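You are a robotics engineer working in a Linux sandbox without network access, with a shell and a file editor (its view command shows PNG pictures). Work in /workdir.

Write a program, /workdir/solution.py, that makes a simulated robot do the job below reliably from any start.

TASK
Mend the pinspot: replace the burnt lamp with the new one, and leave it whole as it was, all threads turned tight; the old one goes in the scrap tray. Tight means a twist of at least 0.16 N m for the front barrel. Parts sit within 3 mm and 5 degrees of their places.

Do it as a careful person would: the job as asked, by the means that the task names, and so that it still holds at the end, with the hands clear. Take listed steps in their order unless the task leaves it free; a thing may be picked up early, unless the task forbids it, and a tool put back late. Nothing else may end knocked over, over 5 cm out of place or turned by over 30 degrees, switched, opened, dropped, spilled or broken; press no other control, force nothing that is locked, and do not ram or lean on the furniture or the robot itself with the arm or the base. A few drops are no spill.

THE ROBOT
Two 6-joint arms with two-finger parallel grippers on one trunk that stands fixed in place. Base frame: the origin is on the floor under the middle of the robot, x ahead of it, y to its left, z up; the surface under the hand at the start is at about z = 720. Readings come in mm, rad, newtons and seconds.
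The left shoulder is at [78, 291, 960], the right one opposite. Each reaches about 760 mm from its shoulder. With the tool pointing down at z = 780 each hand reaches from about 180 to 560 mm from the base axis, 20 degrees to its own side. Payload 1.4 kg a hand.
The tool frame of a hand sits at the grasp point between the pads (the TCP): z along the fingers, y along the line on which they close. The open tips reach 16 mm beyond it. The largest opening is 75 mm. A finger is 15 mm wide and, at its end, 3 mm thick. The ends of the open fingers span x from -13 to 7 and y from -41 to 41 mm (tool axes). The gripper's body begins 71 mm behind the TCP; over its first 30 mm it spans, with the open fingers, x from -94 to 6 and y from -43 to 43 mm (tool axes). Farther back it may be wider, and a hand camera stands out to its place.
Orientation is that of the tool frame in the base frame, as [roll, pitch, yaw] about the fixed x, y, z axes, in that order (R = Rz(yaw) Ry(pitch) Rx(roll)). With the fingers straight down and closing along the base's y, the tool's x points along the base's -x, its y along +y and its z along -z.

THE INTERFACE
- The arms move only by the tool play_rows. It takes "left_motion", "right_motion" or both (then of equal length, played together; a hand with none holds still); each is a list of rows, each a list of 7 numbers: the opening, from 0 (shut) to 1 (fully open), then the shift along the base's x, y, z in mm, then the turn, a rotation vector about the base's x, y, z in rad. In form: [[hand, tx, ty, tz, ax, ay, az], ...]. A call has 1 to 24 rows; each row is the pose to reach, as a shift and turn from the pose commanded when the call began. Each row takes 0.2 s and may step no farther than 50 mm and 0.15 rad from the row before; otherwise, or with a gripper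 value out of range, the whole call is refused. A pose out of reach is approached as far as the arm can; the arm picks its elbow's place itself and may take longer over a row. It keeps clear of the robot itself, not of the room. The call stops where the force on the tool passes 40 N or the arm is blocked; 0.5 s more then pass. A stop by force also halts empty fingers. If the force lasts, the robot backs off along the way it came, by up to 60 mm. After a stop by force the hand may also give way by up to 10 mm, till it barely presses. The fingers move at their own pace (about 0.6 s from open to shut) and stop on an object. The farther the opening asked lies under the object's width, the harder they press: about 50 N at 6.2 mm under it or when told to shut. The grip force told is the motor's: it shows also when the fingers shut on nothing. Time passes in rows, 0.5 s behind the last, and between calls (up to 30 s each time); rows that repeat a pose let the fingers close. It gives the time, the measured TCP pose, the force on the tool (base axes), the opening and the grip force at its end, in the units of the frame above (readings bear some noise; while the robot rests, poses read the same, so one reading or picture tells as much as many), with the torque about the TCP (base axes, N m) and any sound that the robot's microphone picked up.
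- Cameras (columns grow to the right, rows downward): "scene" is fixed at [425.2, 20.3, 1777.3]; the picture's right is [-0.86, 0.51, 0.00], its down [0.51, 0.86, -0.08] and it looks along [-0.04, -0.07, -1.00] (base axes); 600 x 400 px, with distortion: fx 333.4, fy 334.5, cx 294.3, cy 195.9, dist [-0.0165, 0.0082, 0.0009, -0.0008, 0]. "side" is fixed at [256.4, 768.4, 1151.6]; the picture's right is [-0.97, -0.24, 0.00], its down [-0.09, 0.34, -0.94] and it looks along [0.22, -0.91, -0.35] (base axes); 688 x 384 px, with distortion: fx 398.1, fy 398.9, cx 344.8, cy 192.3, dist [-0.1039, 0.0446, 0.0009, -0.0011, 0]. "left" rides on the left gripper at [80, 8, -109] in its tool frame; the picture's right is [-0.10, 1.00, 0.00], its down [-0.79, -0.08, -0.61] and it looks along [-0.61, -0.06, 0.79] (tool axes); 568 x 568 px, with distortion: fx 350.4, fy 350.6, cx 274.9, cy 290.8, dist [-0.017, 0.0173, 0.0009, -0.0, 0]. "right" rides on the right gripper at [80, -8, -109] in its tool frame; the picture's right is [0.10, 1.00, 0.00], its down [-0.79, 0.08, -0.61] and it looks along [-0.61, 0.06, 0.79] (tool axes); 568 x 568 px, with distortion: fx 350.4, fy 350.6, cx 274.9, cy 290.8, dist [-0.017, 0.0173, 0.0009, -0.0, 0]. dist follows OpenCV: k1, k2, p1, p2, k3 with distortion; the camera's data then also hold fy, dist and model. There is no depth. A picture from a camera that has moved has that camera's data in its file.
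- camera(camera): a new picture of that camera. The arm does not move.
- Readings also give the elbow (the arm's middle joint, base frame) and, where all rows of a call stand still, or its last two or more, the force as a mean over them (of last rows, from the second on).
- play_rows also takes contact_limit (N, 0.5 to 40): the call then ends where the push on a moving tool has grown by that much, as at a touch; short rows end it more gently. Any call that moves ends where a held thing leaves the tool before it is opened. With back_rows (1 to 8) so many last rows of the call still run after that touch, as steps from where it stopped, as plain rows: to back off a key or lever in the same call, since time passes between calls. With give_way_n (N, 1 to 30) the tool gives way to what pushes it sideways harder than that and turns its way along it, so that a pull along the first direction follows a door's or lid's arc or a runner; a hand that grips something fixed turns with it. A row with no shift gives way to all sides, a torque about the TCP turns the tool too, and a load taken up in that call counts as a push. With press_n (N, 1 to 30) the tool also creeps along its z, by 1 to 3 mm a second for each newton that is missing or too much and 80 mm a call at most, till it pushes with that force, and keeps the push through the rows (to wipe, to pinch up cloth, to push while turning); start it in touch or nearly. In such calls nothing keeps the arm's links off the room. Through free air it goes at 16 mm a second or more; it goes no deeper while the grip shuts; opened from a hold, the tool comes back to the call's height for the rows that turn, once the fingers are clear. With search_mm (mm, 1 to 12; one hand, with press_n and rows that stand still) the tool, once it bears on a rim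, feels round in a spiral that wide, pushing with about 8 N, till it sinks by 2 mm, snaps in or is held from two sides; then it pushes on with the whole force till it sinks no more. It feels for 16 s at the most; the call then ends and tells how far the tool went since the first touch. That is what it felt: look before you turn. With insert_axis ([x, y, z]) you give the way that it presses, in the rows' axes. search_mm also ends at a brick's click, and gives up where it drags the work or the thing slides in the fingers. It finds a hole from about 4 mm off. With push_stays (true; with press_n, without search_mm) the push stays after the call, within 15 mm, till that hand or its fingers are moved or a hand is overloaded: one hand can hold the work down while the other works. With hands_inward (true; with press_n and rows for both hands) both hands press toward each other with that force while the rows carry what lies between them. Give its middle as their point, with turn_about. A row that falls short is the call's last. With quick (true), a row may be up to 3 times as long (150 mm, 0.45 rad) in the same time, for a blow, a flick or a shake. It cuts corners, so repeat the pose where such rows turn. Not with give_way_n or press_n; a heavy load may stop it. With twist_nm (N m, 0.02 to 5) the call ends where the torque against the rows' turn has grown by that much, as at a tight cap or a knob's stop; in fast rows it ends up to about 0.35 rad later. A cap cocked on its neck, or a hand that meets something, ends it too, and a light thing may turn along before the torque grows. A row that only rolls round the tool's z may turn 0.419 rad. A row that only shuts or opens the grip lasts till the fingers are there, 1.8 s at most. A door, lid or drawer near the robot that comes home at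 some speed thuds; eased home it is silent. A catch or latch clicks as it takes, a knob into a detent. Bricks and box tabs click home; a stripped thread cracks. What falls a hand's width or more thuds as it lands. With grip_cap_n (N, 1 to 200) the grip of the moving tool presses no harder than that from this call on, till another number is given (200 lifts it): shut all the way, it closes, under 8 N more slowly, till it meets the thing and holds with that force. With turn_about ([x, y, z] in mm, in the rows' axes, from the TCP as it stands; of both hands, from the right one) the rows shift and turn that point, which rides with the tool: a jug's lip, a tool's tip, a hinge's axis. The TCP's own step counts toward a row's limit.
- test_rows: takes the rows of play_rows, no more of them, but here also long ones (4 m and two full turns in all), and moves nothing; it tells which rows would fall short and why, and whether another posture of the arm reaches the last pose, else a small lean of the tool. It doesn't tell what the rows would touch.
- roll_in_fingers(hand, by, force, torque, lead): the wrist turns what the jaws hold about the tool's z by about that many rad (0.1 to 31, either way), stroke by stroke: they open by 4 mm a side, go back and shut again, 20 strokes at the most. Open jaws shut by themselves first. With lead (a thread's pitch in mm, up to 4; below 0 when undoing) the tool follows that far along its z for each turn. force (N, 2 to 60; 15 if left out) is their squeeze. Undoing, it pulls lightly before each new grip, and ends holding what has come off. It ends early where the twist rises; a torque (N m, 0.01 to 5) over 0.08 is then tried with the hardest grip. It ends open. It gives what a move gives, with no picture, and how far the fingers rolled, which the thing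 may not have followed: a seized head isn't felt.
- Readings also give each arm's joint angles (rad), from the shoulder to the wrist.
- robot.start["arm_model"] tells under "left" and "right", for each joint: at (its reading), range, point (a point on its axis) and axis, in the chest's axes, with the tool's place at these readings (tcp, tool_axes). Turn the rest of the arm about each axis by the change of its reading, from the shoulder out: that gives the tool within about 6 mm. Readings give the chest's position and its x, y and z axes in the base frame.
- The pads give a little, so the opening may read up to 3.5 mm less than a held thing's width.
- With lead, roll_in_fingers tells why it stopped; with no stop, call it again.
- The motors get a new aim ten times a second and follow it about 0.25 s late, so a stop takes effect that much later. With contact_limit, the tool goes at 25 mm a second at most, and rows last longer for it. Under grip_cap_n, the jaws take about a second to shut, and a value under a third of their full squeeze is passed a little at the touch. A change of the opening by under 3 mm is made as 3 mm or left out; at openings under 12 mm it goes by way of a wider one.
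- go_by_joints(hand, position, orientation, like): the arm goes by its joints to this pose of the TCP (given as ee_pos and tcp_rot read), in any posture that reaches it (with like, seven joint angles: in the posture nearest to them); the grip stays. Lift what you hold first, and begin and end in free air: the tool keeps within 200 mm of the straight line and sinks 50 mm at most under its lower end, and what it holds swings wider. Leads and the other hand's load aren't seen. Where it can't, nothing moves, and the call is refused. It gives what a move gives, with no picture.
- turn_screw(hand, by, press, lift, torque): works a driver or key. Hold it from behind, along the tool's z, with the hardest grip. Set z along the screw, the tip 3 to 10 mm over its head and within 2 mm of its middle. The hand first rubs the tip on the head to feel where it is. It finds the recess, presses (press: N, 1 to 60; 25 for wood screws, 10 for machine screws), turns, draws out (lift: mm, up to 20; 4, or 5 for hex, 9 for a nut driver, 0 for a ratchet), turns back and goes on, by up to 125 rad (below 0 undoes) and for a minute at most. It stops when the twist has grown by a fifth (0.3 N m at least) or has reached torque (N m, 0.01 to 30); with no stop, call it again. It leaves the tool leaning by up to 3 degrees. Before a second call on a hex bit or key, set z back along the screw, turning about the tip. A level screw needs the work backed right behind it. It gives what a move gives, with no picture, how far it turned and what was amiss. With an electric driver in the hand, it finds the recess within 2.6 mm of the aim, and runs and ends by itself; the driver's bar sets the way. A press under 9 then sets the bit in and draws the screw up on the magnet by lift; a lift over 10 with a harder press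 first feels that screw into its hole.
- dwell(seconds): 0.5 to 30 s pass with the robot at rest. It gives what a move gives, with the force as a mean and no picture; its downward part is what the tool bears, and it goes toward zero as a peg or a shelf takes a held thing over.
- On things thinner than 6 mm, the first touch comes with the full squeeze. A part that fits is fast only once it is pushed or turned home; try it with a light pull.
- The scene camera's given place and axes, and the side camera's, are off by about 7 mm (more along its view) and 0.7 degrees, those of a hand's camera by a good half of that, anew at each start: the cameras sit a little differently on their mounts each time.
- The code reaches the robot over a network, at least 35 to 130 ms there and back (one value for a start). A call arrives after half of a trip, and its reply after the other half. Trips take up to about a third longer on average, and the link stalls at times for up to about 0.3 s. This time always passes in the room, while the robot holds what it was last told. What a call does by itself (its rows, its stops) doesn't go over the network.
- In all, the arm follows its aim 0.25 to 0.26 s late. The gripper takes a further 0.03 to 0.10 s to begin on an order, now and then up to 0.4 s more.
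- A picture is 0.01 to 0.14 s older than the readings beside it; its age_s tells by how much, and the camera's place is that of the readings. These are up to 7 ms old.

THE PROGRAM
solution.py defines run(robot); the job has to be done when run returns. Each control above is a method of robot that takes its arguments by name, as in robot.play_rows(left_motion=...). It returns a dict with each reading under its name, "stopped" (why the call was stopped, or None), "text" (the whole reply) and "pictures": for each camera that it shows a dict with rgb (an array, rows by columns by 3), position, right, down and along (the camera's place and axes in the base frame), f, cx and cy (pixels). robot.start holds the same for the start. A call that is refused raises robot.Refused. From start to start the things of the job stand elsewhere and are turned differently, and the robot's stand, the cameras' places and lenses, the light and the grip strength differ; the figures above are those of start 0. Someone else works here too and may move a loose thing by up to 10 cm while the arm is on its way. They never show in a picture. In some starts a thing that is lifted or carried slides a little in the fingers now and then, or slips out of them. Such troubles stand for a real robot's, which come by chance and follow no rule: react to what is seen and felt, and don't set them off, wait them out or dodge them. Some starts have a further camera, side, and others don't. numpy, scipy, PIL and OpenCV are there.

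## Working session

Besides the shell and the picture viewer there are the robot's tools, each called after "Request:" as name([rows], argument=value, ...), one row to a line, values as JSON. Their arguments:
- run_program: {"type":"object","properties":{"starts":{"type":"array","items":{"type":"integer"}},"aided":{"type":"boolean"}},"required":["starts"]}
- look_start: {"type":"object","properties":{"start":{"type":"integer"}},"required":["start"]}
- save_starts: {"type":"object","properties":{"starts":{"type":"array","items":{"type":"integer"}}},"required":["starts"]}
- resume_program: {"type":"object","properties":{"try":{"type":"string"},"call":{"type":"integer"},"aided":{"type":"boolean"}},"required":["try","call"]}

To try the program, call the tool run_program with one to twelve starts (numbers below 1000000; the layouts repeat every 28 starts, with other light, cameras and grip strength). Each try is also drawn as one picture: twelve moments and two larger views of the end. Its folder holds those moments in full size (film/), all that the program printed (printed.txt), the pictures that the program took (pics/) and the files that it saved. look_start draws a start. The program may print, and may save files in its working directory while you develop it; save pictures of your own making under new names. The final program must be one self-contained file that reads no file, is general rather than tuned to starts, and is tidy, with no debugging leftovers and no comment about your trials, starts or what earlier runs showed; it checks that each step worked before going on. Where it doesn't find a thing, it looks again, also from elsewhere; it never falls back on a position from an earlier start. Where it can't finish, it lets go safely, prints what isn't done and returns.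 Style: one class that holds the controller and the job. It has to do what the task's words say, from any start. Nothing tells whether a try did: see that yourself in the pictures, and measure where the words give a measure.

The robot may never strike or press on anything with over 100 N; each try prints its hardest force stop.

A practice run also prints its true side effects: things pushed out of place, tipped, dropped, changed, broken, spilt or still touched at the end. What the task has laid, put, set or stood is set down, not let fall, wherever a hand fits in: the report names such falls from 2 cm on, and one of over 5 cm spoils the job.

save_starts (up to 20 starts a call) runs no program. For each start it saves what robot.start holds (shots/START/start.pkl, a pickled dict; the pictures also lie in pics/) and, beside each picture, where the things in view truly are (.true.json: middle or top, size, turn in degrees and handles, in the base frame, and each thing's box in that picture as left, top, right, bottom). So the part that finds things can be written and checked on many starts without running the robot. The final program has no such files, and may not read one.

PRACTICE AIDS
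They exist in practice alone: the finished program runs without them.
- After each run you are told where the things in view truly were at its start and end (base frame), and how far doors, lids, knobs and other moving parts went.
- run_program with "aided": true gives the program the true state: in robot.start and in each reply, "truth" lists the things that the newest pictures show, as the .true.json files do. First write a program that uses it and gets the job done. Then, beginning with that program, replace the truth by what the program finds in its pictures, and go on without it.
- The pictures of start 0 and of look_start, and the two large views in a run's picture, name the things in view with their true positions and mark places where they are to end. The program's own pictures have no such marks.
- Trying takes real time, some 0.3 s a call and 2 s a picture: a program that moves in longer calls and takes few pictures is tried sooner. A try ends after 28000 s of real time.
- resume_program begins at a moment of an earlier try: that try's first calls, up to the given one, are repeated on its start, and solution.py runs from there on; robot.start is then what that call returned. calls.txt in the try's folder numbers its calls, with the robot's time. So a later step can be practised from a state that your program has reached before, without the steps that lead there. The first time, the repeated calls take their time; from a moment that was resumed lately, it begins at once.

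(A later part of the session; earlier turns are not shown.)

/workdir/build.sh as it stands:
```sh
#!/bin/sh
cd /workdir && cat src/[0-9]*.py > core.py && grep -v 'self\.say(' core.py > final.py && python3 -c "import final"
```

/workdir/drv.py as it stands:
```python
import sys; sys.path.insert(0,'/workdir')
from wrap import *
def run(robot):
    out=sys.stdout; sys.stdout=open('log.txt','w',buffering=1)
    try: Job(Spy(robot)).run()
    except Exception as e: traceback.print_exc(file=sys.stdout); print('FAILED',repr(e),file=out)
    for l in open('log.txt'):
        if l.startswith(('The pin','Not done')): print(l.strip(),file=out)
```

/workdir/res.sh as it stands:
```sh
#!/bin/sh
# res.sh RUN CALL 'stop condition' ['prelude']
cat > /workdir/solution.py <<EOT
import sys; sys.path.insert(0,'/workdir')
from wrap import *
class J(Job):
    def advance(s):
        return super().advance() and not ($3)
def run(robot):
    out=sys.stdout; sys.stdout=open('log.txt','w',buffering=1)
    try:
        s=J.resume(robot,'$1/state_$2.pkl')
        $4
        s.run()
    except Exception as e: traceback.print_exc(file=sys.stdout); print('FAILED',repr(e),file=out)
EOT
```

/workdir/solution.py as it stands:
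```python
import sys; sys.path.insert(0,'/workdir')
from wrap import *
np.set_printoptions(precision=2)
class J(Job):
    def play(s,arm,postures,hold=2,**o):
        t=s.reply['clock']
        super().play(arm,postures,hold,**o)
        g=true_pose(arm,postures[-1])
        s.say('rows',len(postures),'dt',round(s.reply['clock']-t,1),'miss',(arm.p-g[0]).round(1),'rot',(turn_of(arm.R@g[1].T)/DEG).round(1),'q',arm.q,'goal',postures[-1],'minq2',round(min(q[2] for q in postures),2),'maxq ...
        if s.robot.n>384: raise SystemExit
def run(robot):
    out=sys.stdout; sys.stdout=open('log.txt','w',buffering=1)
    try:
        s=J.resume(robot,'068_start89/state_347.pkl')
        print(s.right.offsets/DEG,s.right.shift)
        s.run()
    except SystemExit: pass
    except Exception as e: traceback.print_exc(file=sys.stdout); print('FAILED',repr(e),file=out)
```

```bash
cd /workdir; sed -n 255,462p src/6_job.py
```

```text
        aside, ahead = (CELLS[..., 1] - self.pinspot.p[1]) * arm.side, norm(CELLS - arm.base[:2])
        merit = np.minimum(room, 85) - .1 * norm(CELLS - self.pinspot.p[:2]) - .15 * abs(ahead - 400) + .3 * np.minimum(aside - 60, 0)
        return [np.r_[CELLS[i], TABLE] for i in peaks(np.where(room > 42, merit, -999), -999, 12, 40)]

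    def set_down(self, arm, places):
        """Set the held part down at the first of these places, azimuths and tilts that the hand can get to."""
        part, high = arm.held, self.heights(arm.held)

        def pose(place, azimuth, tilt, height):
            p, R = self.holding(arm, resting_pose(part, place, azimuth, tilt)[0], azimuth, tilt)
            if part is self.lens:  # the fingertips may reach past it
                height += np.clip(4 - self.room(arm, [(p, R)], None, loaded=False), 0, 17)
            return p + UP * height, R

        arm.goal = arm.q
        for target in places:
            p, R = pose(*target, 0)
            if posture(arm, p, R, margin=.08) is not None and self.room(arm, [(p, R)], high, arm.opening + 18, 9, False) > 2 \
                    and posture(arm, p - R[:, 2] * 35 + UP * 25, R, margin=0) is not None and self.route(arm, *pose(*target, 40), high):
                break
        else:
            raise RuntimeError(f"there is no place to set the {part.name} down")
        self.travel(arm, *pose(*target, 40))
        self.sight_grasp(arm, self.look(arm))
        self.move(arm, *pose(*target, 8), 10)
        arm.goal = arm.q
        self.move(arm, *pose(*target, -6), 4)
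        self.check_hold(arm)
        self.say('  at spot', arm.p - pose(*target, 0)[0])
        self.check_arrival(arm, *pose(*target, 0), 16)
        p, R = resting_pose(part, *target)
        part.pose = Record(p=np.r_[self.held_pose(arm)[0][:2], p[2]], R=R)
        self.let_go(arm)
        part.pose = self.sight_loose(self.look(arm), part, part.pose)

    def check_hold(self, arm):
        if arm.opening < 10:
            raise RuntimeError(f"the {arm.held.name} slipped out of the fingers")

    def park(self, arm):
        """Set the held part down in the open, as near to upright as the grip allows and turned so that it is good to take.
        One that is upside down is leant over until it sinks onto its side."""
        part, spots, lying = arm.held, self.free_spots(arm), arm.held.tilts[1]
        leant = (lying, 100 * DEG) if part is self.lens else (lying, 105 * DEG, 120 * DEG)
        tilts = [(0, 0)] * (part.profile is not LAMP) + [(side * tilt, side * lying) for tilt in leant for side in (1, -1)] + [(np.pi, np.pi)]

        def places():
            for (tilt, rest), choosy in product(tilts, (True, False)):
                if abs(wrap(self.upright_lean(arm) - tilt - 5 * DEG)) < 58 * DEG:
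                    for spot, turn in product(spots, SIDEWAYS * bool(tilt) + FORWARD):
                        azimuth = self.radial(arm, spot) + turn * DEG
                        pose = resting_pose(part, spot, azimuth, rest)
                        grips = self.grips(arm, part, *pose)[:1 if tilt else None] or self.rough_grips(arm, part, *pose)[:10]
                        if not choosy or self.plan_grip(arm, part, *pose, grips):
                            yield spot, azimuth, tilt

        self.set_down(arm, places())

    # ------------------------------------------------------------ work on the pinspot

    def foot_height(self, arm):
        return (self.held_pose(arm)[0] - self.pinspot.p) @ self.pinspot.R[:, 2]

    def on_axis(self, arm, height, azimuth, aside=0, tilt=0):
        up = self.pinspot.R[:, 2]
        return self.holding(arm, self.pinspot.p + aside + up * height, azimuth, tilt, up)

    def azimuths(self, arm, stations):
        """The run of azimuths, about the arm's own, over which it can hold the part on the pinspot's axis
        at all of these heights and cants. It keeps as far within the arm's reach as a wide run allows."""
        radial = self.radial(arm, self.pinspot.p)
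        for margin in (.35, .2, .1):
            run = []
            for azimuth in radial + np.arange(-65, 66, 5) * DEG:
                poses = [self.on_axis(arm, height, azimuth, 0, cant) for height, cant in stations]
                if all(posture(arm, *pose, margin=margin) is not None for pose in poses):
                    run.append(azimuth)
                elif run and azimuth > radial:
                    break
                else:
                    run = []
            if len(run) > 10:
                break
        return run

    def azimuth(self, arm):
        radial = self.radial(arm, arm.p)
        return radial + wrap(heading(cross(arm.R[:, 1], UP)) - radial)

    def sweep(self, arm, start, end, height, rise=0, **options):
        """Swing the hand round the pinspot's axis."""
        way = [arm.goal]
        for share in np.linspace(0, 1, 2 + int(abs(end - start) / .1)):
            way.append(nearest(arm, *self.on_axis(arm, height + share * rise, start + share * (end - start)), way[-1]))
        self.follow(arm, way, **options)

    def grip_again(self, arm, start):
        """Open the fingers, swing back to the start of a stroke and grip the barrel again."""
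        self.relax(arm)
        self.set_jaws(arm, 75)
        arm.held, arm.goal = None, arm.q
        self.sweep(arm, self.azimuth(arm), start, self.barrel.seat + 2)
        fit = self.fit_pinspot(self.look(arm), self.pinspot, 4, least=.45)
        self.say('  restroke', fit and (fit.p - self.pinspot.p, round(fit.score, 2), fit.count))
        if not fit:
            raise RuntimeError("the pinspot is not where it was")
        self.pinspot = fit
        p, R = self.on_axis(arm, self.barrel.seat + 2, start)
        self.settle(arm, p, R, 1.2, 1)
        self.check_arrival(arm, p, R, 12)
        self.close_on(arm, self.barrel, 2 * BARREL[2, 0])
        arm.held = self.barrel

    def comes_up(self, arm):
        """Pull lightly. Does the held part follow?"""
        before = self.foot_height(arm)
        self.relax(arm)
        self.push(arm, 6.5)
        self.say('  pull', round(self.foot_height(arm) - before, 1), arm.force, arm.opening)
        return self.foot_height(arm) > before + 4

    def strokes(self, arm):
        """The azimuths between which the hand can turn the barrel."""
        run = self.azimuths(arm, ((self.barrel.seat - 4, 0), (self.barrel.seat + 20, 0)))
        if len(run) < 9:
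            raise RuntimeError(f"the {arm.name} arm does not reach round the pinspot")
        return run[0], run[-1]

    def unscrew(self, arm):
        """Turn the barrel back, and from the last turn of its thread on try after each stroke whether it is free."""
        start, end = self.strokes(arm)
        while self.wound > 2 * np.pi or not self.comes_up(arm):
            if self.wound < -THREAD:
                raise RuntimeError("the front barrel does not come off")
            self.grip_again(arm, start)
            self.sweep(arm, start, end, self.foot_height(arm) + 2, 2)
            self.wound -= end - start
        self.wound = 0.0

    def tighten(self, arm, end):
        """Twist the barrel on by degrees, up to this azimuth. The joints' friction shows in the torque,
        so it has to hold against three times the twist that counts as tight."""
        self.set_jaws(arm, 0, 40)
        azimuth, height = self.azimuth(arm), self.foot_height(arm) - 2
        while azimuth > end:
            step = (1.5 if arm.torque[2] > TIGHT else 4) * DEG
            self.sweep(arm, azimuth, azimuth - step, height, hold=3)
            self.check_hold(arm)
            azimuth, self.wound = azimuth - step, self.wound + step
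            self.say('  tighten', round(self.wound / DEG), arm.torque * 100, arm.opening)
            if arm.torque[2] > 3 * TIGHT:
                return True
        return False

    def screw_on(self, arm):
        """Turn the barrel home: swiftly while its thread runs free, by degrees near the end and where it binds."""
        self.take(arm, self.barrel)
        end, start = self.strokes(arm)
        for _ in np.arange(0, 2 * THREAD, start - end):
            self.grip_again(arm, start)
            swift = min(start - end, THREAD - 40 * DEG - self.wound)
            if swift > 0:
                self.sweep(arm, start, start - swift, self.foot_height(arm) - 3, -3, twist_nm=.25)
                self.wound += start - self.azimuth(arm)
                self.say('  stroke', arm.force, arm.torque * 100, arm.opening, self.reply['stopped'])
            if (swift < start - end or self.reply["stopped"]) and self.tighten(arm, end):
                self.let_go(arm)
                self.tight = True
                return
        raise RuntimeError("the front barrel does not come tight")

    def hold_down(self, arm, other):
        """Press on the pinspot's plate with shut fingers. The hand lies on its side, to leave the other one room."""
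        high, beside = self.heights(), other.p + hand_points(other.opening) @ other.R.T
        for tip, lean, turn in product(([-32, 34, 13], [-38, 42, 13]), (45, 38, 52, 32), (-60, -50, -70, -40, -80)):
            R = self.pinspot.R @ leaning(turn * DEG, lean * DEG) @ rotation(UP * np.pi / 2)
            p = self.pinspot.p + self.pinspot.R @ tip - R @ [-1.5, 0, 16]
            before = p - R[:, 2] * 60 + UP * 25
            if posture(arm, p, R, margin=.1) is not None and self.room(arm, [(p + UP * 4, R)], high, 0, 3) > 0 \
                    and norm(beside[:, None] - p - hand_points(0) @ R.T).min() > 22 and self.route(arm, before, R, high):
                break
        else:
            raise RuntimeError(f"the {arm.name} hand finds no room to hold the pinspot down")
        arm.jaws = 0
        self.travel(arm, before, R)
        self.move(arm, p + UP * 8, R, 10)
        self.settle(arm, p + UP * 8, R, 1.5, 2)
        self.move(arm, p - UP * 3, R, 5)
        for force in (3, 6, 9, 11):
            self.push(arm, -force)
        self.say('  hold', tip, turn, lean, arm.p - p, arm.force)
        if arm.force[2] < 6 or abs(arm.p[2] - p[2]) > 10:
            arm.shunned.append((p, R))
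            raise RuntimeError(f"the {arm.name} hand does not bear on the pinspot's plate")

    def withdraw(self, arm):
        """Ease off, and draw the hand back from what it was at."""
        self.relax(arm)
        self.move(arm, arm.p - arm.R[:, 2] * 45 + UP * 25, pace=12)

    def unplug(self, arm):
        """Pull the lamp out of its socket while the other hand holds the pinspot down."""
        self.hold_down(self.left, arm)
        before = self.foot_height(arm)
        for force in np.arange(4, 30, 2.5):
            if self.foot_height(arm) > before + 8 or not self.push(arm, force):
                break
            self.say('  unplug', force, round(self.foot_height(arm) - before, 1), arm.force, arm.opening)
```

```bash
cd /workdir; ./build.sh; cat wrap.py; cat chk.sh; cat tq.py; ls runs | tail -30
```

```text
"""dev wrapper: logs truth, keeps checkpoints"""
import sys,time,pickle,os,traceback
sys.path.insert(0,'/workdir')
from core import *
import core
np.set_printoptions(precision=1,suppress=True,linewidth=200)
NAMES={'tube with the lens':['lens tube','amber filter lens'],'filter lens':['amber filter lens']}
class Spy:
    def __init__(s,robot,n=0): s.r=robot; s.start=robot.start; s.Refused=robot.Refused; s.n=n; s.truth={}; s.held=lambda:[]; s.note(robot.start)
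    def note(s,o):
        s.last=o
        if 'heard' in o['text']: print('    ',s.n,'heard',o.get('heard'))
        for t in o.get('truth') or []:
            if 'centre' in t:
                old=s.truth.get(t['name'])
                if old and t['name'] not in s.held() and (norm(np.array(t['centre'])-old['centre'])>9 or abs(t['tilt']-old['tilt'])>9): print('     ',s.n,'TRUTH',t['name'],old['centre'],'->',t['centre'],'tilt',t['tilt'])
                s.truth[t['name']]=t
        return o
    def __getattr__(s,name):
        def call(**k):
            o=getattr(s.r,name)(**k); s.n+=1; return s.note(o)
        return call
def upgrade(s,F):
    for k in('barrel','stack','lamp','burnt','tube','lens'):
        p=s.__dict__.setdefault(k,Record(pose=None,arm=s.right)); keep=dict(pose=p.pose,arm=p.arm,strays=vars(p).get('strays',int(vars(p).get('strayed',0)))); vars(p).update(vars(getattr(F,k))); vars(p).update(keep)
    s.__dict__.setdefault('laid',bool(s.burnt.pose))
    for a in (s.left,s.right): vars(a).setdefault('shunned',[])
    s.bare=np.pad(s.bare,((len(CELLS)-len(s.bare),0),(0,0)))
class Job(PinspotRepair):
    drop=None   # (part attribute, travels to skip, share of the way): practice only, opens the fingers in mid air
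    def travel(s,arm,p,R,hold=3):
        if s.drop and arm.held is getattr(s,s.drop[0]):
            if s.drop[1]: s.drop=(s.drop[0],s.drop[1]-1,s.drop[2])
            else:
                arm.goal=arm.q; way=s.route(arm,p,R,s.heights()); P=np.array([true_pose(arm,q)[0] for q in way]); L=np.r_[0,np.cumsum(norm(np.diff(P[:,:2],axis=0)))]
                k=max(2,int(np.searchsorted(L,L[-1]*s.drop[2]))); s.drop=None
                s.follow(arm,way[:k],24); s.say('PRACTICE DROP at',arm.p); s.set_jaws(arm,min(75,arm.opening+14)); s.set_jaws(arm,0,26); s.follow(arm,way[k-1:],24,hold); return
        super().travel(arm,p,R,hold)
    def say(s,*a): print(f"[{s.robot.n} t{s.reply['clock']:.0f} c{time.process_time():.0f}]",*a,flush=True)
    def tr(s,*names):
        for n in names:
            t=s.robot.truth.get(n)
            if t: s.say('   truth',n,t['centre'],'yaw',t['yaw'],'tilt',t['tilt'])
    def advance(s):
        more=super().advance()
        s.say('state',[p.name for p in s.fitted],'held',[a.held and a.held.name for a in(s.left,s.right)],'scrapped',s.scrapped(),'tight',s.tight)
        s.mark(f'{s.robot.n}'); return more
    def screw_on(s,arm):
        s.look(arm); b=s.robot.truth['front barrel']; s.say('BEFORE',b['centre'],b['yaw'],s.robot.truth['pinspot body']['yaw'])
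        super().screw_on(arm)
        s.look(arm); b=s.robot.truth['front barrel']; s.say('AFTER',b['centre'],b['yaw'],s.robot.truth['pinspot body']['yaw'])
    def run(s):
        s.robot.held=lambda:[n for a in(s.left,s.right) if a.held for n in NAMES.get(a.held.name,[a.held.name])]
        super().run()
    def mark(s,name):
        d={k:v for k,v in s.__dict__.items() if k not in('robot','reply')}
        pickle.dump((s.robot.n,d),open(f'state_{name}.pkl','wb'))
    def look(s,arm):
        v=super().look(arm); v.n=s.robot.n
        pic=s.robot.last['pictures'][arm.name]; os.makedirs('views',exist_ok=True)
        pickle.dump(dict(pic=pic,place=v.place,axes=v.axes,q=v.q,opening=v.opening,tool=true_pose(arm,v.q),truth=dict(s.robot.truth),arm=arm.name,pinspot=s.pinspot,held=arm.held and arm.held.name,grasp=arm.grasp),open(f'views/{v.n:03d}.pkl','wb'))
        return v
    @classmethod
    def resume(cls,robot,f):
        n,d=pickle.load(open('/workdir/runs/'+f,'rb')); s=cls.__new__(cls); s.__dict__.update(d); s.robot=Spy(robot,n)
        class R0: start=pickle.load(open('/workdir/shots/4/start.pkl','rb'))
        F=PinspotRepair(R0)
        upgrade(s,F)
        for k,v in vars(F).items(): s.__dict__.setdefault(k,v)
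        for a in(s.left,s.right):
            for k,v in vars(F.left).items(): vars(a).setdefault(k,v)
        s.read(robot.start); return s
#!/bin/sh
# chk.sh RUNNO
for r in /workdir/runs/$1_start*; do echo "== ${r##*_start}: line-ups $(grep -E 'line up|state' $r/log.txt | awk '/line up/{n++} /state/{if(n)printf "%d ",n; n=0}')"; grep -E "Setback|TRUTH|Traceback|Error|thud|crack" $r/log.txt | uniq -c | head -${2:-6} | cut -c1-200; done
import re,glob,sys
for r in sorted(glob.glob(f'/workdir/runs/{sys.argv[1]}_*')):
    out=[]
    for l in open(r+'/log.txt'):
        m=re.search(r' stroke \[.*?\] \[(.*?)\] (\S+) (.*)',l)
        if m and m.group(3)!='None': out.append('STOP'+('!' if 'torque' not in l else ''))
        m=re.search(r'tighten (\S+) \[(.*?)\]',l)
        if m: out.append(f'{float(m.group(2).split()[2]):.0f}'); w=m.group(1)
        m=re.search(r'(BEFORE|AFTER) (.*)',l)
        if m: out.append(m.group(2))
    print(r[-7:],'wound',w,' '.join(out))
061_start70
061_start71
061_start72
061_start73
061_start74
061_start75
061_start76
061_start77
061_start78
062_start70
062_start78
063_start78
064_start78
065_start78
066_start78
067_start78
068_start79
068_start80
068_start81
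068_start82
068_start83
068_start84
068_start85
068_start86
068_start87
068_start88
068_start89
068_start90
069_start80
070_start89
```

```bash
cd /workdir; ls runs/068_start80/state_*; grep -n -E "Setback|state|TRUTH" runs/068_start80/log.txt | head -20; ls runs/069_start80 runs/070_start89; cat src/5_robot.py
```

```text
runs/068_start80/state_172.pkl
runs/068_start80/state_198.pkl
runs/068_start80/state_263.pkl
runs/068_start80/state_272.pkl
runs/068_start80/state_281.pkl
runs/068_start80/state_290.pkl
runs/068_start80/state_33.pkl
runs/068_start80/state_37.pkl
runs/068_start80/state_68.pkl
2:[33 t58 c8] state ['burnt lamp', 'tube with the lens', 'front barrel'] held [None, None] scrapped False tight False
5:[37 t67 c10] state ['burnt lamp', 'tube with the lens', 'front barrel'] held [None, None] scrapped False tight False
7:[68 t124 c17] state ['burnt lamp', 'tube with the lens', 'front barrel'] held [None, None] scrapped False tight False
23:Setback: the right arm was stopped in row 8 (right hand): the held thing left the tool; the commanded pose is now the measured one.
26:Setback: the front barrel slipped out of the fingers.
28:[172 t341 c20] state ['burnt lamp', 'tube with the lens', 'front barrel'] held [None, None] scrapped False tight False
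31:      186 TRUTH amber filter lens [400.0, 78.0, 848.0] -> [385.0, 50.0, 850.0] tilt 2
32:      186 TRUTH pinspot body [399.0, 78.0, 758.0] -> [383.0, 47.0, 760.0] tilt 2
35:Setback: the fingers did not close on the front barrel.
37:[198 t398 c22] state ['burnt lamp', 'tube with the lens', 'front barrel'] held [None, None] scrapped False tight False
48:[263 t530 c25] state ['burnt lamp', 'tube with the lens'] held [None, 'front barrel'] scrapped False tight False
52:[272 t548 c26] state ['burnt lamp', 'tube with the lens'] held [None, None] scrapped False tight False
56:[281 t565 c26] state ['burnt lamp'] held [None, 'tube with the lens'] scrapped False tight False
60:[290 t586 c28] state ['burnt lamp'] held [None, None] scrapped False tight False
64:Setback: the left hand does not bear on the pinspot's plate.
69:Setback: the left hand does not bear on the pinspot's plate.
73:Setback: the left hand does not bear on the pinspot's plate.
77:Setback: the left hand does not bear on the pinspot's plate.
81:Setback: the left hand does not bear on the pinspot's plate.
85:Setback: the left hand does not bear on the pinspot's plate.
runs/069_start80:
calls.txt
film
film.png
log.txt
pics
printed.txt
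solution.py
views

runs/070_start89:
calls.txt
film
film.png
log.txt
pics
printed.txt
solution.py
views


class PinspotRepair:
    """The controller for both arms, and the job."""

    def __init__(self, robot):
        self.robot = robot
        self.left, self.right = (self.make_arm(name, side) for name, side in (("left", 1), ("right", -1)))
        # tilts: the ways it may rest on the table; seat: the height of its foot on the pinspot
        # proud: how far above that it may stop when lowered; lift: how high its foot has to be held
        # waist: where it is gripped; bite: how far toward the fingertips; squeeze: with how many newtons
        # cant, short, dip: its tilt in degrees, its offset toward the arm and its depth as it enters
        self.barrel = Record(name="front barrel", profile=BARREL, colours=(DARK,), tilts=(0, np.pi / 2), seat=60.0, proud=13,
                             lift=170, leans=(25, 32, 39, 46), waist=60, bite=0, squeeze=28, cant=-8, short=3, dip=13)
        self.lens = Record(name="filter lens", profile=LENS, colours=(AMBER, RED), tilts=(0, np.pi / 2, np.pi), seat=118.0, proud=3.5,
                           lift=160, leans=(25, 32, 39, 46), waist=16, bite=10, squeeze=26, cant=6, short=1.5, dip=2)
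        self.stack, self.tube = (Record(name=name, profile=profile, colours=colours, tilts=(0, np.pi / 2), seat=69.4, proud=3.5,
                                        lift=140, leans=(25, 32, 39, 46), waist=29, bite=0, squeeze=26, cant=-6, short=2, dip=6)
                                 for name, profile, colours in (("tube with the lens", STACK, (AMBER, RED)), ("lens tube", TUBE, (PALE,))))
        self.burnt, self.lamp = (Record(name=name, profile=LAMP, colours=(PALE, DARK), tilts=(0, LAMP_LIES, np.pi), seat=60.4, proud=7,
                                        lift=105, leans=(33, 40, 48), waist=41, bite=5, squeeze=35, cant=14, short=1.8, dip=3)
                                 for name in ("burnt lamp", "new lamp"))
        for part in (self.burnt, self.lamp, self.stack, self.tube, self.lens, self.barrel):
            part.arm = self.left if part is self.lamp else self.right
            part.pose = None  # where it was last seen on the table
            part.strays = 0  # how often it has been searched for
        self.parts = [self.burnt, self.lamp, self.stack, self.barrel]  # the lens rides on its tube as long as it will
        self.fitted = [self.burnt, self.stack, self.barrel]
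        self.pinspot = self.tray = self.block = None
        self.working = self.left
        self.bare = np.zeros(CELLS.shape[:2], bool)  # where the table's top has been seen
        self.laid = self.plugged = self.tight = self.snapped = False
        self.wound = THREAD  # how far the barrel is turned onto its thread, by the count of the strokes
        self.read(robot.start)
        for arm in (self.left, self.right):
            arm.goal = arm.q

    def make_arm(self, name, side):
        start = self.robot.start
        model, chest = start["arm_model"][name], np.array(start["chest position"])
        points = np.array(model["point"])[JOINTS] + chest
        camera, p = make_view(start["pictures"][name]), np.array(start[name + "_ee_pos"])
        R = Rotation.from_euler("xyz", start[name + "_tcp_rot"]).as_matrix()
        mount = (camera.place - p) @ R, R.T @ camera.axes
        return Record(name=name, side=side, base=points[0], points=points, axes=unit(np.array(model["axis"])[JOINTS]),
                      rest=np.array(model["at"])[JOINTS], limits=np.array(model["range"])[JOINTS],
                      tcp=np.array(model["tcp"]) + chest, frame=Rotation.from_matrix(np.array(model["tool_axes"]).T).as_matrix(),
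                      offsets=np.zeros(6), shift=np.zeros(3), drawn=mount, mount=mount, wood=camera.wood,
                      jaws=1.0, held=None, grasp=None, lead=np.zeros(3), shunned=[], calibrated=False, retired=False, regrip=False)

    # ------------------------------------------------------------ moving
    # arm.goal is the posture in which the arm would rest, in free air, under its present command.

    def read(self, reply):
        self.reply = reply
        self.snapped |= "snap" in reply["text"].partition("heard:")[2]
        for arm in (self.left, self.right):
            R = Rotation.from_euler("xyz", reply[arm.name + "_tcp_rot"]).as_matrix()
            rough = np.array(reply[arm.name + "_joint angles"])[JOINTS]
            fine = inverse(arm, np.array(reply[arm.name + "_ee_pos"]), R, rough)
            arm.q = rough if fine is None else fine
            arm.p, arm.R = true_pose(arm, arm.q)
            arm.opening, arm.force, arm.torque = (np.array(reply[f"{arm.name}_{key}"]) for key in ("opening", "force", "ft_torque"))

    def play(self, arm, postures, hold=2, **options):
        p0, R0, _ = forward(arm, arm.goal)
        poses = [forward(arm, q) for q in postures]
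        rows = [[arm.jaws, *(p - p0), *turn_of(R @ R0.T)] for p, R, _ in poses + poses[-1:] * hold]
        self.read(self.robot.play_rows(**{arm.name + "_motion": np.array(rows).tolist()}, **options))
        arm.goal, arm.retired = postures[-1], False
        if self.reply["stopped"]:
            self.left.goal, self.right.goal = self.left.q, self.right.q
            if "twist_nm" not in options:
                raise RuntimeError(f"the {arm.name} arm was {self.reply['stopped']}")

    def line(self, arm, p, R, q):
        """Postures along the straight way from posture q to this pose, or None."""
        p0, R0 = true_pose(arm, q)
        turn, way = turn_of(R @ R0.T), [q]
        for share in np.linspace(0, 1, 2 + int(max(norm(p - p0) / 15, norm(turn) / .08)))[1:]:
            way.append(nearest(arm, p0 + share * (p - p0), rotation(share * turn) @ R0, way[-1]))
            if abs(way[-1] - way[-2]).max() > .5 or norm(turn_of(true_pose(arm, way[-1])[1] @ R0.T @ rotation(-share * turn))) > .45:
                return None
        return way

    def follow(self, arm, way, pace=30, hold=2, **options):
        """Go along these postures at up to so many mm a row, gently at both ends of each call."""
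        way, poses = np.array(way), [forward(arm, q) for q in way]
        rows = [max(norm(b[0] - a[0]) / pace, norm(turn_of(b[1] @ a[1].T)) / min(.13, pace / 100), abs(dq).max() / .14)
                for a, b, dq in zip(poses, poses[1:], np.diff(way, axis=0))]
        marks = np.r_[0, np.cumsum(rows)] + 1e-9 * np.arange(len(way))
        calls = int(marks[-1] / 17) + 1
        share = marks[-1] / calls
        for call in range(calls):
            at = (call + eased(int(np.ceil(share + min(4, 1.5 * share))))) * share
            self.play(arm, list(np.array([np.interp(at, marks, angles) for angles in way.T]).T), hold * (call == calls - 1), **options)
            if self.reply["stopped"]:
                return

    def move(self, arm, p, R=None, pace=30, hold=2):
        way = self.line(arm, p, true_pose(arm, arm.goal)[1] if R is None else R, arm.goal)
        if way is None:
            raise RuntimeError(f"the {arm.name} arm does not reach {np.round(p)}")
        self.follow(arm, way, pace, hold)

    def settle(self, arm, p, R, within=.7, tries=5):
        """In free air, take out what friction and sag leave of a move."""
        for _ in range(tries):
            miss, tilt = p - arm.p, norm(turn_of(R @ arm.R.T))
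            if norm(miss[:2]) < within and abs(miss[2]) < 1 + 1.5 * within and tilt < (.4 + within) * DEG:
                break
            arm.goal = arm.q
            self.move(arm, p, R, 8)

    def push(self, arm, force):
        """Lead the command so that the soft joints push upward with this force. A push partly to the side
        needs a shorter lead. Returns False if the lead would still be too long."""
        J = forward(arm, arm.q)[2][:3]
        give = J.T / STIFFNESS[:, None]
        straight = np.linalg.solve(J @ give, UP)
        for lead, share in product((80, 90), np.linspace(0, 1, 21)):
            wanted = force * (UP + share * (straight / straight[2] - UP))
            if norm(true_pose(arm, arm.q + give @ wanted)[0] - arm.p) < lead and norm(wanted) < 33:
                self.follow(arm, [arm.goal, arm.q + give @ wanted], 8, 3)
                return True
        return False

    def rock(self, arm):
        """Rock the hand round by a few degrees about its grasp point, so that a part that has caught on an edge comes free."""
        p, R = true_pose(arm, arm.goal)
        cone = [nearest(arm, p, rotation(level(angle) * (2 + angle / 6) * DEG) @ R, arm.goal) for angle in np.arange(17) * np.pi / 4]
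        self.follow(arm, [arm.goal, *cone, arm.goal], 5)

    def zigzag(self, arm, way):
        """Slide the hand along a level way, swaying from side to side, so that a part that rests on a rim finds the opening."""
        (p, R), across = true_pose(arm, arm.goal), cross(UP, unit(way))
        corners = [p + way * step / 6 + across * 2.5 * (-1) ** step * (step < 6) for step in range(1, 7)]
        self.follow(arm, [arm.goal] + [nearest(arm, corner, R, arm.goal) for corner in corners], 3)

    def relax(self, arm):
        """In touch with something, take the command back to where the hand is."""
        self.follow(arm, [arm.goal, arm.q], 10, 1)

    def set_jaws(self, arm, opening, squeeze=200):
        arm.jaws = opening / 75
        self.play(arm, [arm.goal], 0, grip_cap_n=squeeze)

    def things(self, but=None):
        """Convex hulls of the things whose places are known, lowest first. A lost part may be back on its seat."""
        hulls = [round_hull(part.profile, part.pose.p, part.pose.R) for part in self.parts if part.pose and part is not but]
        for thing, size in ((self.pinspot, (60, 75, 13)), (self.block, (30, 30, 18))):
            if thing:
                hulls.append(thing.p + lattice(thing.R, size, size))
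        if self.pinspot:
            hulls.append(self.pinspot.p + KNOBS @ self.pinspot.R.T)
            hulls += [round_hull(profile, self.pinspot.p, self.pinspot.R) for profile in (HOUSING, SOCKET)]
            hulls += [round_hull(part.profile, *self.seat_of(part)) for part in self.fitted + self.lost() if part is not but]
        return sorted(hulls, key=lambda hull: hull[:, 2].max())

    def heights(self, but=None):
        """How high the things on each cell of the table reach."""
        unknown = ~self.bare & (CELLS[..., 0] > (self.pinspot.p[0] + 90 if self.pinspot else 700))
        unknown = cv2.dilate(cv2.erode(np.uint8(unknown), disc(33)), disc(45))
        # What hides the far side of the table is taken to rise like a board that leans back.
        high = np.float32(np.minimum(np.cumsum(np.maximum.accumulate(unknown), 0) * 2 * CELL, 275))
        high[CELLS[..., 0] < 152] = 115  # the robot's own stand
        tray = [self.tray.p + lattice(self.tray.R, size, size) for size in ((78, 58, 32), (68, 48, 4))] if self.tray else []
        for hull in tray + self.things(but):  # the tray's walls, then the floor between them
            corners = cv2.convexHull(np.round(cell_of(hull)).astype(np.int32))
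            cv2.fillConvexPoly(high, corners, hull[:, 2].max() - TABLE)
        return high

    def room(self, arm, poses, high, opening=None, margin=15, loaded=True):
        """The least height of the hand, and of what it holds, over whatever lies within the margin."""
        points = hand_points(arm.opening if opening is None else opening)
        if arm.held and loaded:
            points = np.vstack([points, round_hull(arm.held.profile, arm.grasp.p, arm.grasp.R)])
        points = np.vstack([p + points @ R.T for p, R in poses])
        below = 0 if high is None else pick(cv2.dilate(high, disc(margin)), cell_of(points))
        return (points[:, 2] - TABLE - below).min()

    def route(self, arm, p, R, high):
        """A clear way to the pose: straight, or else up, across and down. Where it can, it keeps so high that it
        clears a part that has been moved, even if the load slides down in the fingers."""
        here, turned = true_pose(arm, arm.goal)
        end, lower = posture(arm, p, R), None
        if end is None:
            return None
        for height in (0, 830, 880, 920, 950, 975, 1000):
            if 0 < height < min(here[2], p[2]):
                continue
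            over = [np.r_[place[:2], max(place[2], height)] for place in (here, p)]
            up, down = self.line(arm, over[0], turned, arm.goal), self.line(arm, over[1], R, end)
            if up is None or down is None:
                continue
            for across in (self.line(arm, over[1], R, up[-1]), list(np.linspace(up[-1], down[-1], 30))):
                if across and abs(across[-1] - down[-1]).max() < .05:
                    poses = [true_pose(arm, q) for q in across]
                    ends = [true_pose(arm, q) for q in down]
                    if self.room(arm, poses, high) > 15 and self.room(arm, ends, high, margin=3) > 0:
                        if norm(p - here) < 60 or self.room(arm, poses, np.maximum(high, 85)) > (35 if arm.held else 15):
                            return up + across + down[::-1]
                        lower = lower or up + across + down[::-1]
        return lower

    def check_arrival(self, arm, p, R, within):
        """A pose that the hand does not get to is not tried again."""
        if norm(arm.p - p) > within:
            arm.shunned.append((p, R))
            raise RuntimeError(f"the {arm.name} hand does not get to {np.round(p)}")

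    def travel(self, arm, p, R, hold=3):
        arm.goal = arm.q
        way = self.route(arm, p, R, self.heights())
        if way is None:
            raise RuntimeError(f"the {arm.name} arm has no clear way to {np.round(p)}")
        self.follow(arm, way, 24 if arm.held else 34, hold)
        if hold:
            self.say('  missed by', round(norm(arm.p - p))) if norm(arm.p - p) > 15 else 0
            self.check_arrival(arm, p, R, 35)

    def retire(self, arm):
        if not arm.retired:
            self.travel(arm, np.array([235, 400 * arm.side, 950]), leaning(.4 * arm.side, 10 * DEG), 0)
            arm.retired = True

    def other(self, arm):
        return self.left if arm is self.right else self.right

    def use(self, arm):
        self.retire(self.other(arm))
        self.working = arm
        return arm

    def radial(self, arm, place):
        return heading(place - arm.base)

    def seat_of(self, part):
        return self.pinspot.p + self.pinspot.R[:, 2] * part.seat, self.pinspot.R

    # ------------------------------------------------------------ looking

    def aim_view(self, arm, view):
        """Give the view the camera's true place, as far as it is known, and mask the hand in it."""
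        view.tool = p, R = true_pose(arm, view.q)
        view.place, view.axes = p + R @ arm.mount[0], R @ arm.mount[1]
        view.blind = shadow(view, [p + hull @ R.T for hull in fingers(view.opening) + [PALM]], 4)
        return view

    def look(self, arm):
        view = make_view(self.robot.camera(camera=arm.name)["pictures"][arm.name], arm.wood)
        arm.wood += (view.wood - arm.wood) / 4
        R = view.axes @ arm.drawn[1].T
        q = inverse(arm, view.place - R @ arm.drawn[0], R, arm.q)
        view.q, view.opening = arm.q if q is None else q, arm.opening
        return self.aim_view(arm, view)

    def look_at(self, arm, place, distance, azimuth, slopes=(20, 35, 5, 50)):
        """Look at a place from about this far, with the first lean of the tool that can get there."""
        high = self.heights()
        arm.goal, arm.jaws = arm.q, arm.jaws if arm.held else 1.0
        for slope in slopes:
            for turn in (0, .4, -.4):
                R = leaning(azimuth + turn, slope * DEG)
                p = place - R @ (arm.mount[0] + unit(np.array([-.2 if arm.held else -.42, 0, .91])) * distance)
                if p[0] > 175 and self.route(arm, p, R, high):
                    self.travel(arm, p, R)
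                    return self.past_load(arm, self.look(arm))
        return None

    def survey(self, arm):
        """Views of the arm's half of the table, one after the other."""
        for x, y in ((430, 130), (380, 330), (560, 300), (580, 80), (420, -60), (400, 500), (260, 200)):
            place = np.array([x, y * arm.side, TABLE])
            view = self.look_at(arm, place, 390, self.radial(arm, place) / 2, (10, 25, 40, -10))
            if view:
                yield view

    def chart(self, view):
        self.bare |= cv2.morphologyEx(np.uint8(from_above(view) == WOOD), cv2.MORPH_OPEN, np.ones((6, 6))) > 0

    # ------------------------------------------------------------ calibrating

    def calibrate_camera(self, arm):
        """Find where the camera truly sits, from the fingers' edges at three openings."""
        place, axes = arm.drawn
        sightings = []
        for opening, turn in ((75, 0), (0, .2), (38, -.2), (75, .4)):
            arm.jaws = opening / 75
            self.travel(arm, np.array([300, 300 * arm.side, 930]), leaning(turn, 5 * DEG))
            view = self.look(arm)
            view.place, view.axes, view.blind = place, axes, np.zeros_like(view.blind)
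            sightings.append((view, finger_edges(arm.opening, place)))
        starts = [best_shift(view, model, place, np.eye(3), lattice(axes, (9, 9, 9), (1.5, 1.5, 3)))[0] for view, model in sightings]
        fit = max((fit_pose(sightings, place + shift, np.eye(3), trust(3, .25), (6, 4, 3, 2, 2), (place, np.eye(3)))
                   for shift in starts), key=lambda fit: fit.score)
        if fit.score < .5:
            raise RuntimeError(f"the {arm.name} camera does not show its fingers")
        arm.mount = (place + (place - fit.p) @ fit.R, fit.R.T @ axes)

    def fit_pinspot(self, view, guess, doubt, calibrated=True, least=.55):
        """The pinspot's pose in this view, within some mm of the guess, or None."""
        model = pinspot_edges(self.fitted)
        p, R = np.r_[guess.p[:2], TABLE], rotation(UP * heading(guess.R[:, 0]))
        frame = np.eye(3) if calibrated else view.axes
        p = p + best_shift(view, model, p, R, lattice(frame, (doubt, doubt, 0), (1.5, 1.5, 1)))[0]
        if calibrated:
            fit = fit_pose([(view, model)], p, R, trust([doubt, doubt, 1.5], [.5, .5, 4]), (8, 5, 3, 2, 2))
        else:
            fit = fit_pose([(view, model)], p, R, trust(doubt, 4), (10, 10, 7, 7, 5, 3, 2, 2))
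        return fit if fit.score > least and fit.count > 35 else None

    def search_pinspot(self, view):
        fits = [self.fit_pinspot(view, Record(p=guess.p, R=guess.R @ rotation(UP * turn)), 15, False)
                for guess in find_rectangles(from_above(view, TABLE + 12), DARK, (60, 75), 2) for turn in (0, np.pi)]
        return max((fit for fit in fits if fit and fit.count > 80), key=lambda fit: fit.count, default=None)

    def solve_joints(self, arm, sightings, anchor=None):
        """The joints' offsets and the base's shift that make all the sightings of the pinspot agree."""
        spread = np.r_[np.array([2, .5, .5, 2.5, 2.5, 3]) * DEG, 40, 40, 15]
        start = anchor or sightings[-1][1]

        def misfit(x):
            arm.offsets, arm.shift = np.split(x[:9] * spread, [6])
            self.pinspot = Record(p=np.r_[start.p[:2] + x[9:11], TABLE], R=rotation(UP * (heading(start.R[:, 0]) + x[11] * DEG)))
            gaps = [x[:9], x[9:] * (10 if anchor else 0.003)]
            for view, fit in sightings:
                p, R = true_pose(arm, view.q)
                turn = R @ arm.mount[1] @ view.axes.T
                seen = p + R @ arm.mount[0] + turn @ (fit.p - view.place)
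                gaps.append(fit.weights @ np.r_[seen - self.pinspot.p, turn_of(turn @ fit.R @ self.pinspot.R.T)])
            return np.concatenate(gaps)

        for view, fit in sightings:
            lever = np.block([[np.eye(3), cross(np.eye(3), fit.p - view.place).T], [np.zeros((3, 3)), np.eye(3)]])
            noise = np.linalg.inv(fit.information + trust(50, 20)) + lever @ np.linalg.inv(trust(.5, .12)) @ lever.T
            fit.weights = np.linalg.cholesky(np.linalg.inv(noise)).T
        best = least_squares(misfit, np.r_[np.r_[arm.offsets, arm.shift] / spread, 0, 0, 0], loss="soft_l1", max_nfev=15)
        gaps = misfit(best.x)[12:].reshape(-1, 6)
        self.read(self.reply)
        return np.sqrt(np.mean(gaps ** 2, 1))

    def find_pinspot(self, arm):
        for view in self.survey(arm):
            fit = self.search_pinspot(view)
            if fit:
                return Record(p=sight(view, project(view, fit.p), TABLE), R=rotation(UP * heading(fit.R[:, 0])))
        raise RuntimeError("the pinspot is nowhere in sight")

    def calibrate_joints(self, arm):
        """Look at the pinspot from all round, and fit the arm's errors to what is seen."""
        anchor, sightings = self.pinspot, []
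        self.pinspot = anchor or self.find_pinspot(arm)
        stations = ((0, 20, 110, 190), (45, 12, 100, 180), (50, 32, 85, 135), (0, 48, 90, 125), (-50, 32, 85, 135),
                    (-45, 12, 100, 180), (0, 28, 15, 200), (25, 35, 110, 160), (-25, 35, 110, 160))
        for turn, lean, back, height in stations * 2:
            azimuth = self.radial(arm, self.pinspot.p) + turn * DEG
            p, R = self.pinspot.p - level(azimuth) * back + UP * height, leaning(azimuth, lean * DEG)
            if not self.route(arm, p, R, self.heights()):
                continue
            self.travel(arm, p, R)
            view = self.look(arm)
            fit = self.fit_pinspot(view, self.pinspot, 24, False) or self.search_pinspot(view)
            if fit:
                sightings.append((view, fit))
                while self.solve_joints(arm, sightings).max() > 5 and len(sightings) > 1:
                    sightings.pop(0)  # the pinspot was moved, or mistaken
            if len(sightings) == 7:
                break
        if len(sightings) < 5:
            self.pinspot = None
            raise RuntimeError(f"the {arm.name} arm's sightings of the pinspot do not agree")
        if anchor and norm(anchor.p - self.pinspot.p) < 40:
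            self.solve_joints(arm, sightings, anchor)
        for view, _ in sightings:
            self.chart(self.aim_view(arm, view))
```

```bash
cd /workdir; sed -n 8,36p runs/068_start80/log.txt | cut -c1-200; ./res.sh 068_start80 172 'False' 's.wound=0'; cat solution.py; sed -n 165,176p runs/068_start80/calls.txt | cut -c1-200
```

```text
[75 t137 c17]   at grip [-0.8 -0.6 -1.4]
[80 t145 c18]   restroke (array([ 0.1, -2.1,  0.9]), 0.88, 120)
[89 t164 c18]   restroke (array([-0.3,  0.7,  0.7]), 0.66, 92)
[98 t182 c18]   restroke (array([ 0.9, -0.7, -1.1]), 0.74, 106)
[107 t202 c18]   restroke (array([-0.1, -0. , -0. ]), 0.73, 106)
[115 t219 c19]   restroke (array([ 0.3, -0.2,  0.1]), 0.71, 101)
[124 t238 c19]   restroke (array([ 0.1,  0.2, -0. ]), 0.69, 100)
[129 t251 c19]   pull 1.3 [ 0.  -0.2 -6. ] 55.6
[134 t261 c19]   restroke (array([-0.2,  0.2, -0.3]), 0.7, 99)
[139 t274 c19]   pull 1.7 [-2.5 -2.5 -6.2] 53.8
[144 t284 c19]   restroke (array([ 0.3, -0.3,  0.1]), 0.7, 101)
[150 t298 c19]   pull 1.4 [ 3.   1.  -4.6] 55.1
[155 t309 c20]   restroke (array([-0.3, -0.2,  0.1]), 0.69, 98)
[161 t323 c20]   pull 12.4 [-1.5 -2.  -2.8] 55.6
[163 t328 c20] 
Setback: the right arm was stopped in row 8 (right hand): the held thing left the tool; the commanded pose is now the measured one.
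[166 t333 c20]   pull 30.0 [ 2.   1.3 -0.3] 0.0
[169 t337 c20] 
Setback: the front barrel slipped out of the fingers.
[172 t341 c20]   fell back? 0.74 92 6.8 0.94
[172 t341 c20] state ['burnt lamp', 'tube with the lens', 'front barrel'] held [None, None] scrapped False tight False
[177 t351 c21]   at grip [-0.3 -0.9 -0.8]
[182 t358 c21]   restroke (array([-1.3, -0.5,  0.6]), 0.68, 98)
      186 TRUTH amber filter lens [400.0, 78.0, 848.0] -> [385.0, 50.0, 850.0] tilt 2
      186 TRUTH pinspot body [399.0, 78.0, 758.0] -> [383.0, 47.0, 760.0] tilt 2
[191 t379 c21]   restroke None
[193 t386 c21] 
Setback: the fingers did not close on the front barrel.
[198 t398 c22]   fell back? 0.7 78 6.7 0.95
import sys; sys.path.insert(0,'/workdir')
from wrap import *
class J(Job):
    def advance(s):
        return super().advance() and not (False)
def run(robot):
    out=sys.stdout; sys.stdout=open('log.txt','w',buffering=1)
    try:
        s=J.resume(robot,'068_start80/state_172.pkl')
        s.wound=0
        s.run()
    except Exception as e: traceback.print_exc(file=sys.stdout); print('FAILED',repr(e),file=out)
165 330.1 s play_rows
166 333.1 s play_rows
167 335.4 s play_rows
168 336.7 s play_rows
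169 336.8 s camera
170 337.8 s play_rows
171 341.2 s play_rows
172 341.3 s camera
173 344.2 s play_rows
174 344.3 s camera
175 346.8 s play_rows
176 347.9 s play_rows
```

Request:
resume_program(try="068_start80", call=172, aided=true)

```text
start 80: the program ran to its end; ended at 957 s after 312 calls; force stops 0; side effects: none; picture: runs/071_start80/film.png
truly, at the start (base frame, mm): amber filter lens middle [405.0, 80.0, 848.0], turned -90.0 degrees; new lamp middle [411.0, 362.0, 733.0], turned -139.0 degrees; front barrel middle [405.0, 80.0, 826.0], turned -90.0 degrees; scrap tray top [453.0, -183.0, 724.0], turned -83.0 degrees; lamp block middle [387.0, 281.0, 729.0], turned -83.0 degrees; pinspot body middle [405.0, 80.0, 758.0], turned -90.0 degrees; scrap tray middle [453.0, -183.0, 736.0], turned -83.0 degrees; pinspot leaflet middle [617.0, 201.0, 853.0], turned -85.0 degrees
truly, at the end (base frame, mm): lens tube middle [404.0, 80.0, 817.0], turned -147.0 degrees; amber filter lens middle [405.0, 80.0, 848.0], turned -146.0 degrees; new lamp middle [405.0, 80.0, 804.0], turned 139.0 degrees; front barrel middle [405.0, 80.0, 826.0], turned -31.0 degrees; burnt lamp middle [461.0, -199.0, 737.0], turned -28.0 degrees; scrap tray top [453.0, -183.0, 724.0], turned -83.0 degrees; lamp block middle [387.0, 281.0, 729.0], turned -83.0 degrees; scrap tray middle [453.0, -183.0, 736.0], turned -83.0 degrees; pinspot body middle [405.0, 80.0, 758.0], turned -90.0 degrees; pinspot leaflet middle [617.0, 201.0, 853.0], turned -85.0 degrees
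```

```bash
cd /workdir; ./chk.sh 071; python3 tq.py 071; tail -3 runs/071_start80/log.txt; cp drv.py solution.py
```

```text
== 80: line-ups 2 2 2 
      1 Setback: the right arm was stopped in row 8 (right hand): the held thing left the tool; the commanded pose is now the measured one.
      1 Setback: the front barrel slipped out of the fingers.
start80 wound 1093 [405.0, 80.0, 832.0] -30.0 -90.0 6 8 5 5 3 9 11 14 15 20 22 26 28 29 24 26 26 38 62 [405.0, 80.0, 826.0] -31.0 -90.0
[483 t952 c25] state ['new lamp', 'tube with the lens', 'front barrel'] held [None, None] scrapped True tight True
[484 t957 c25] state ['new lamp', 'tube with the lens', 'front barrel'] held [None, None] scrapped True tight True
The pinspot is mended.
```

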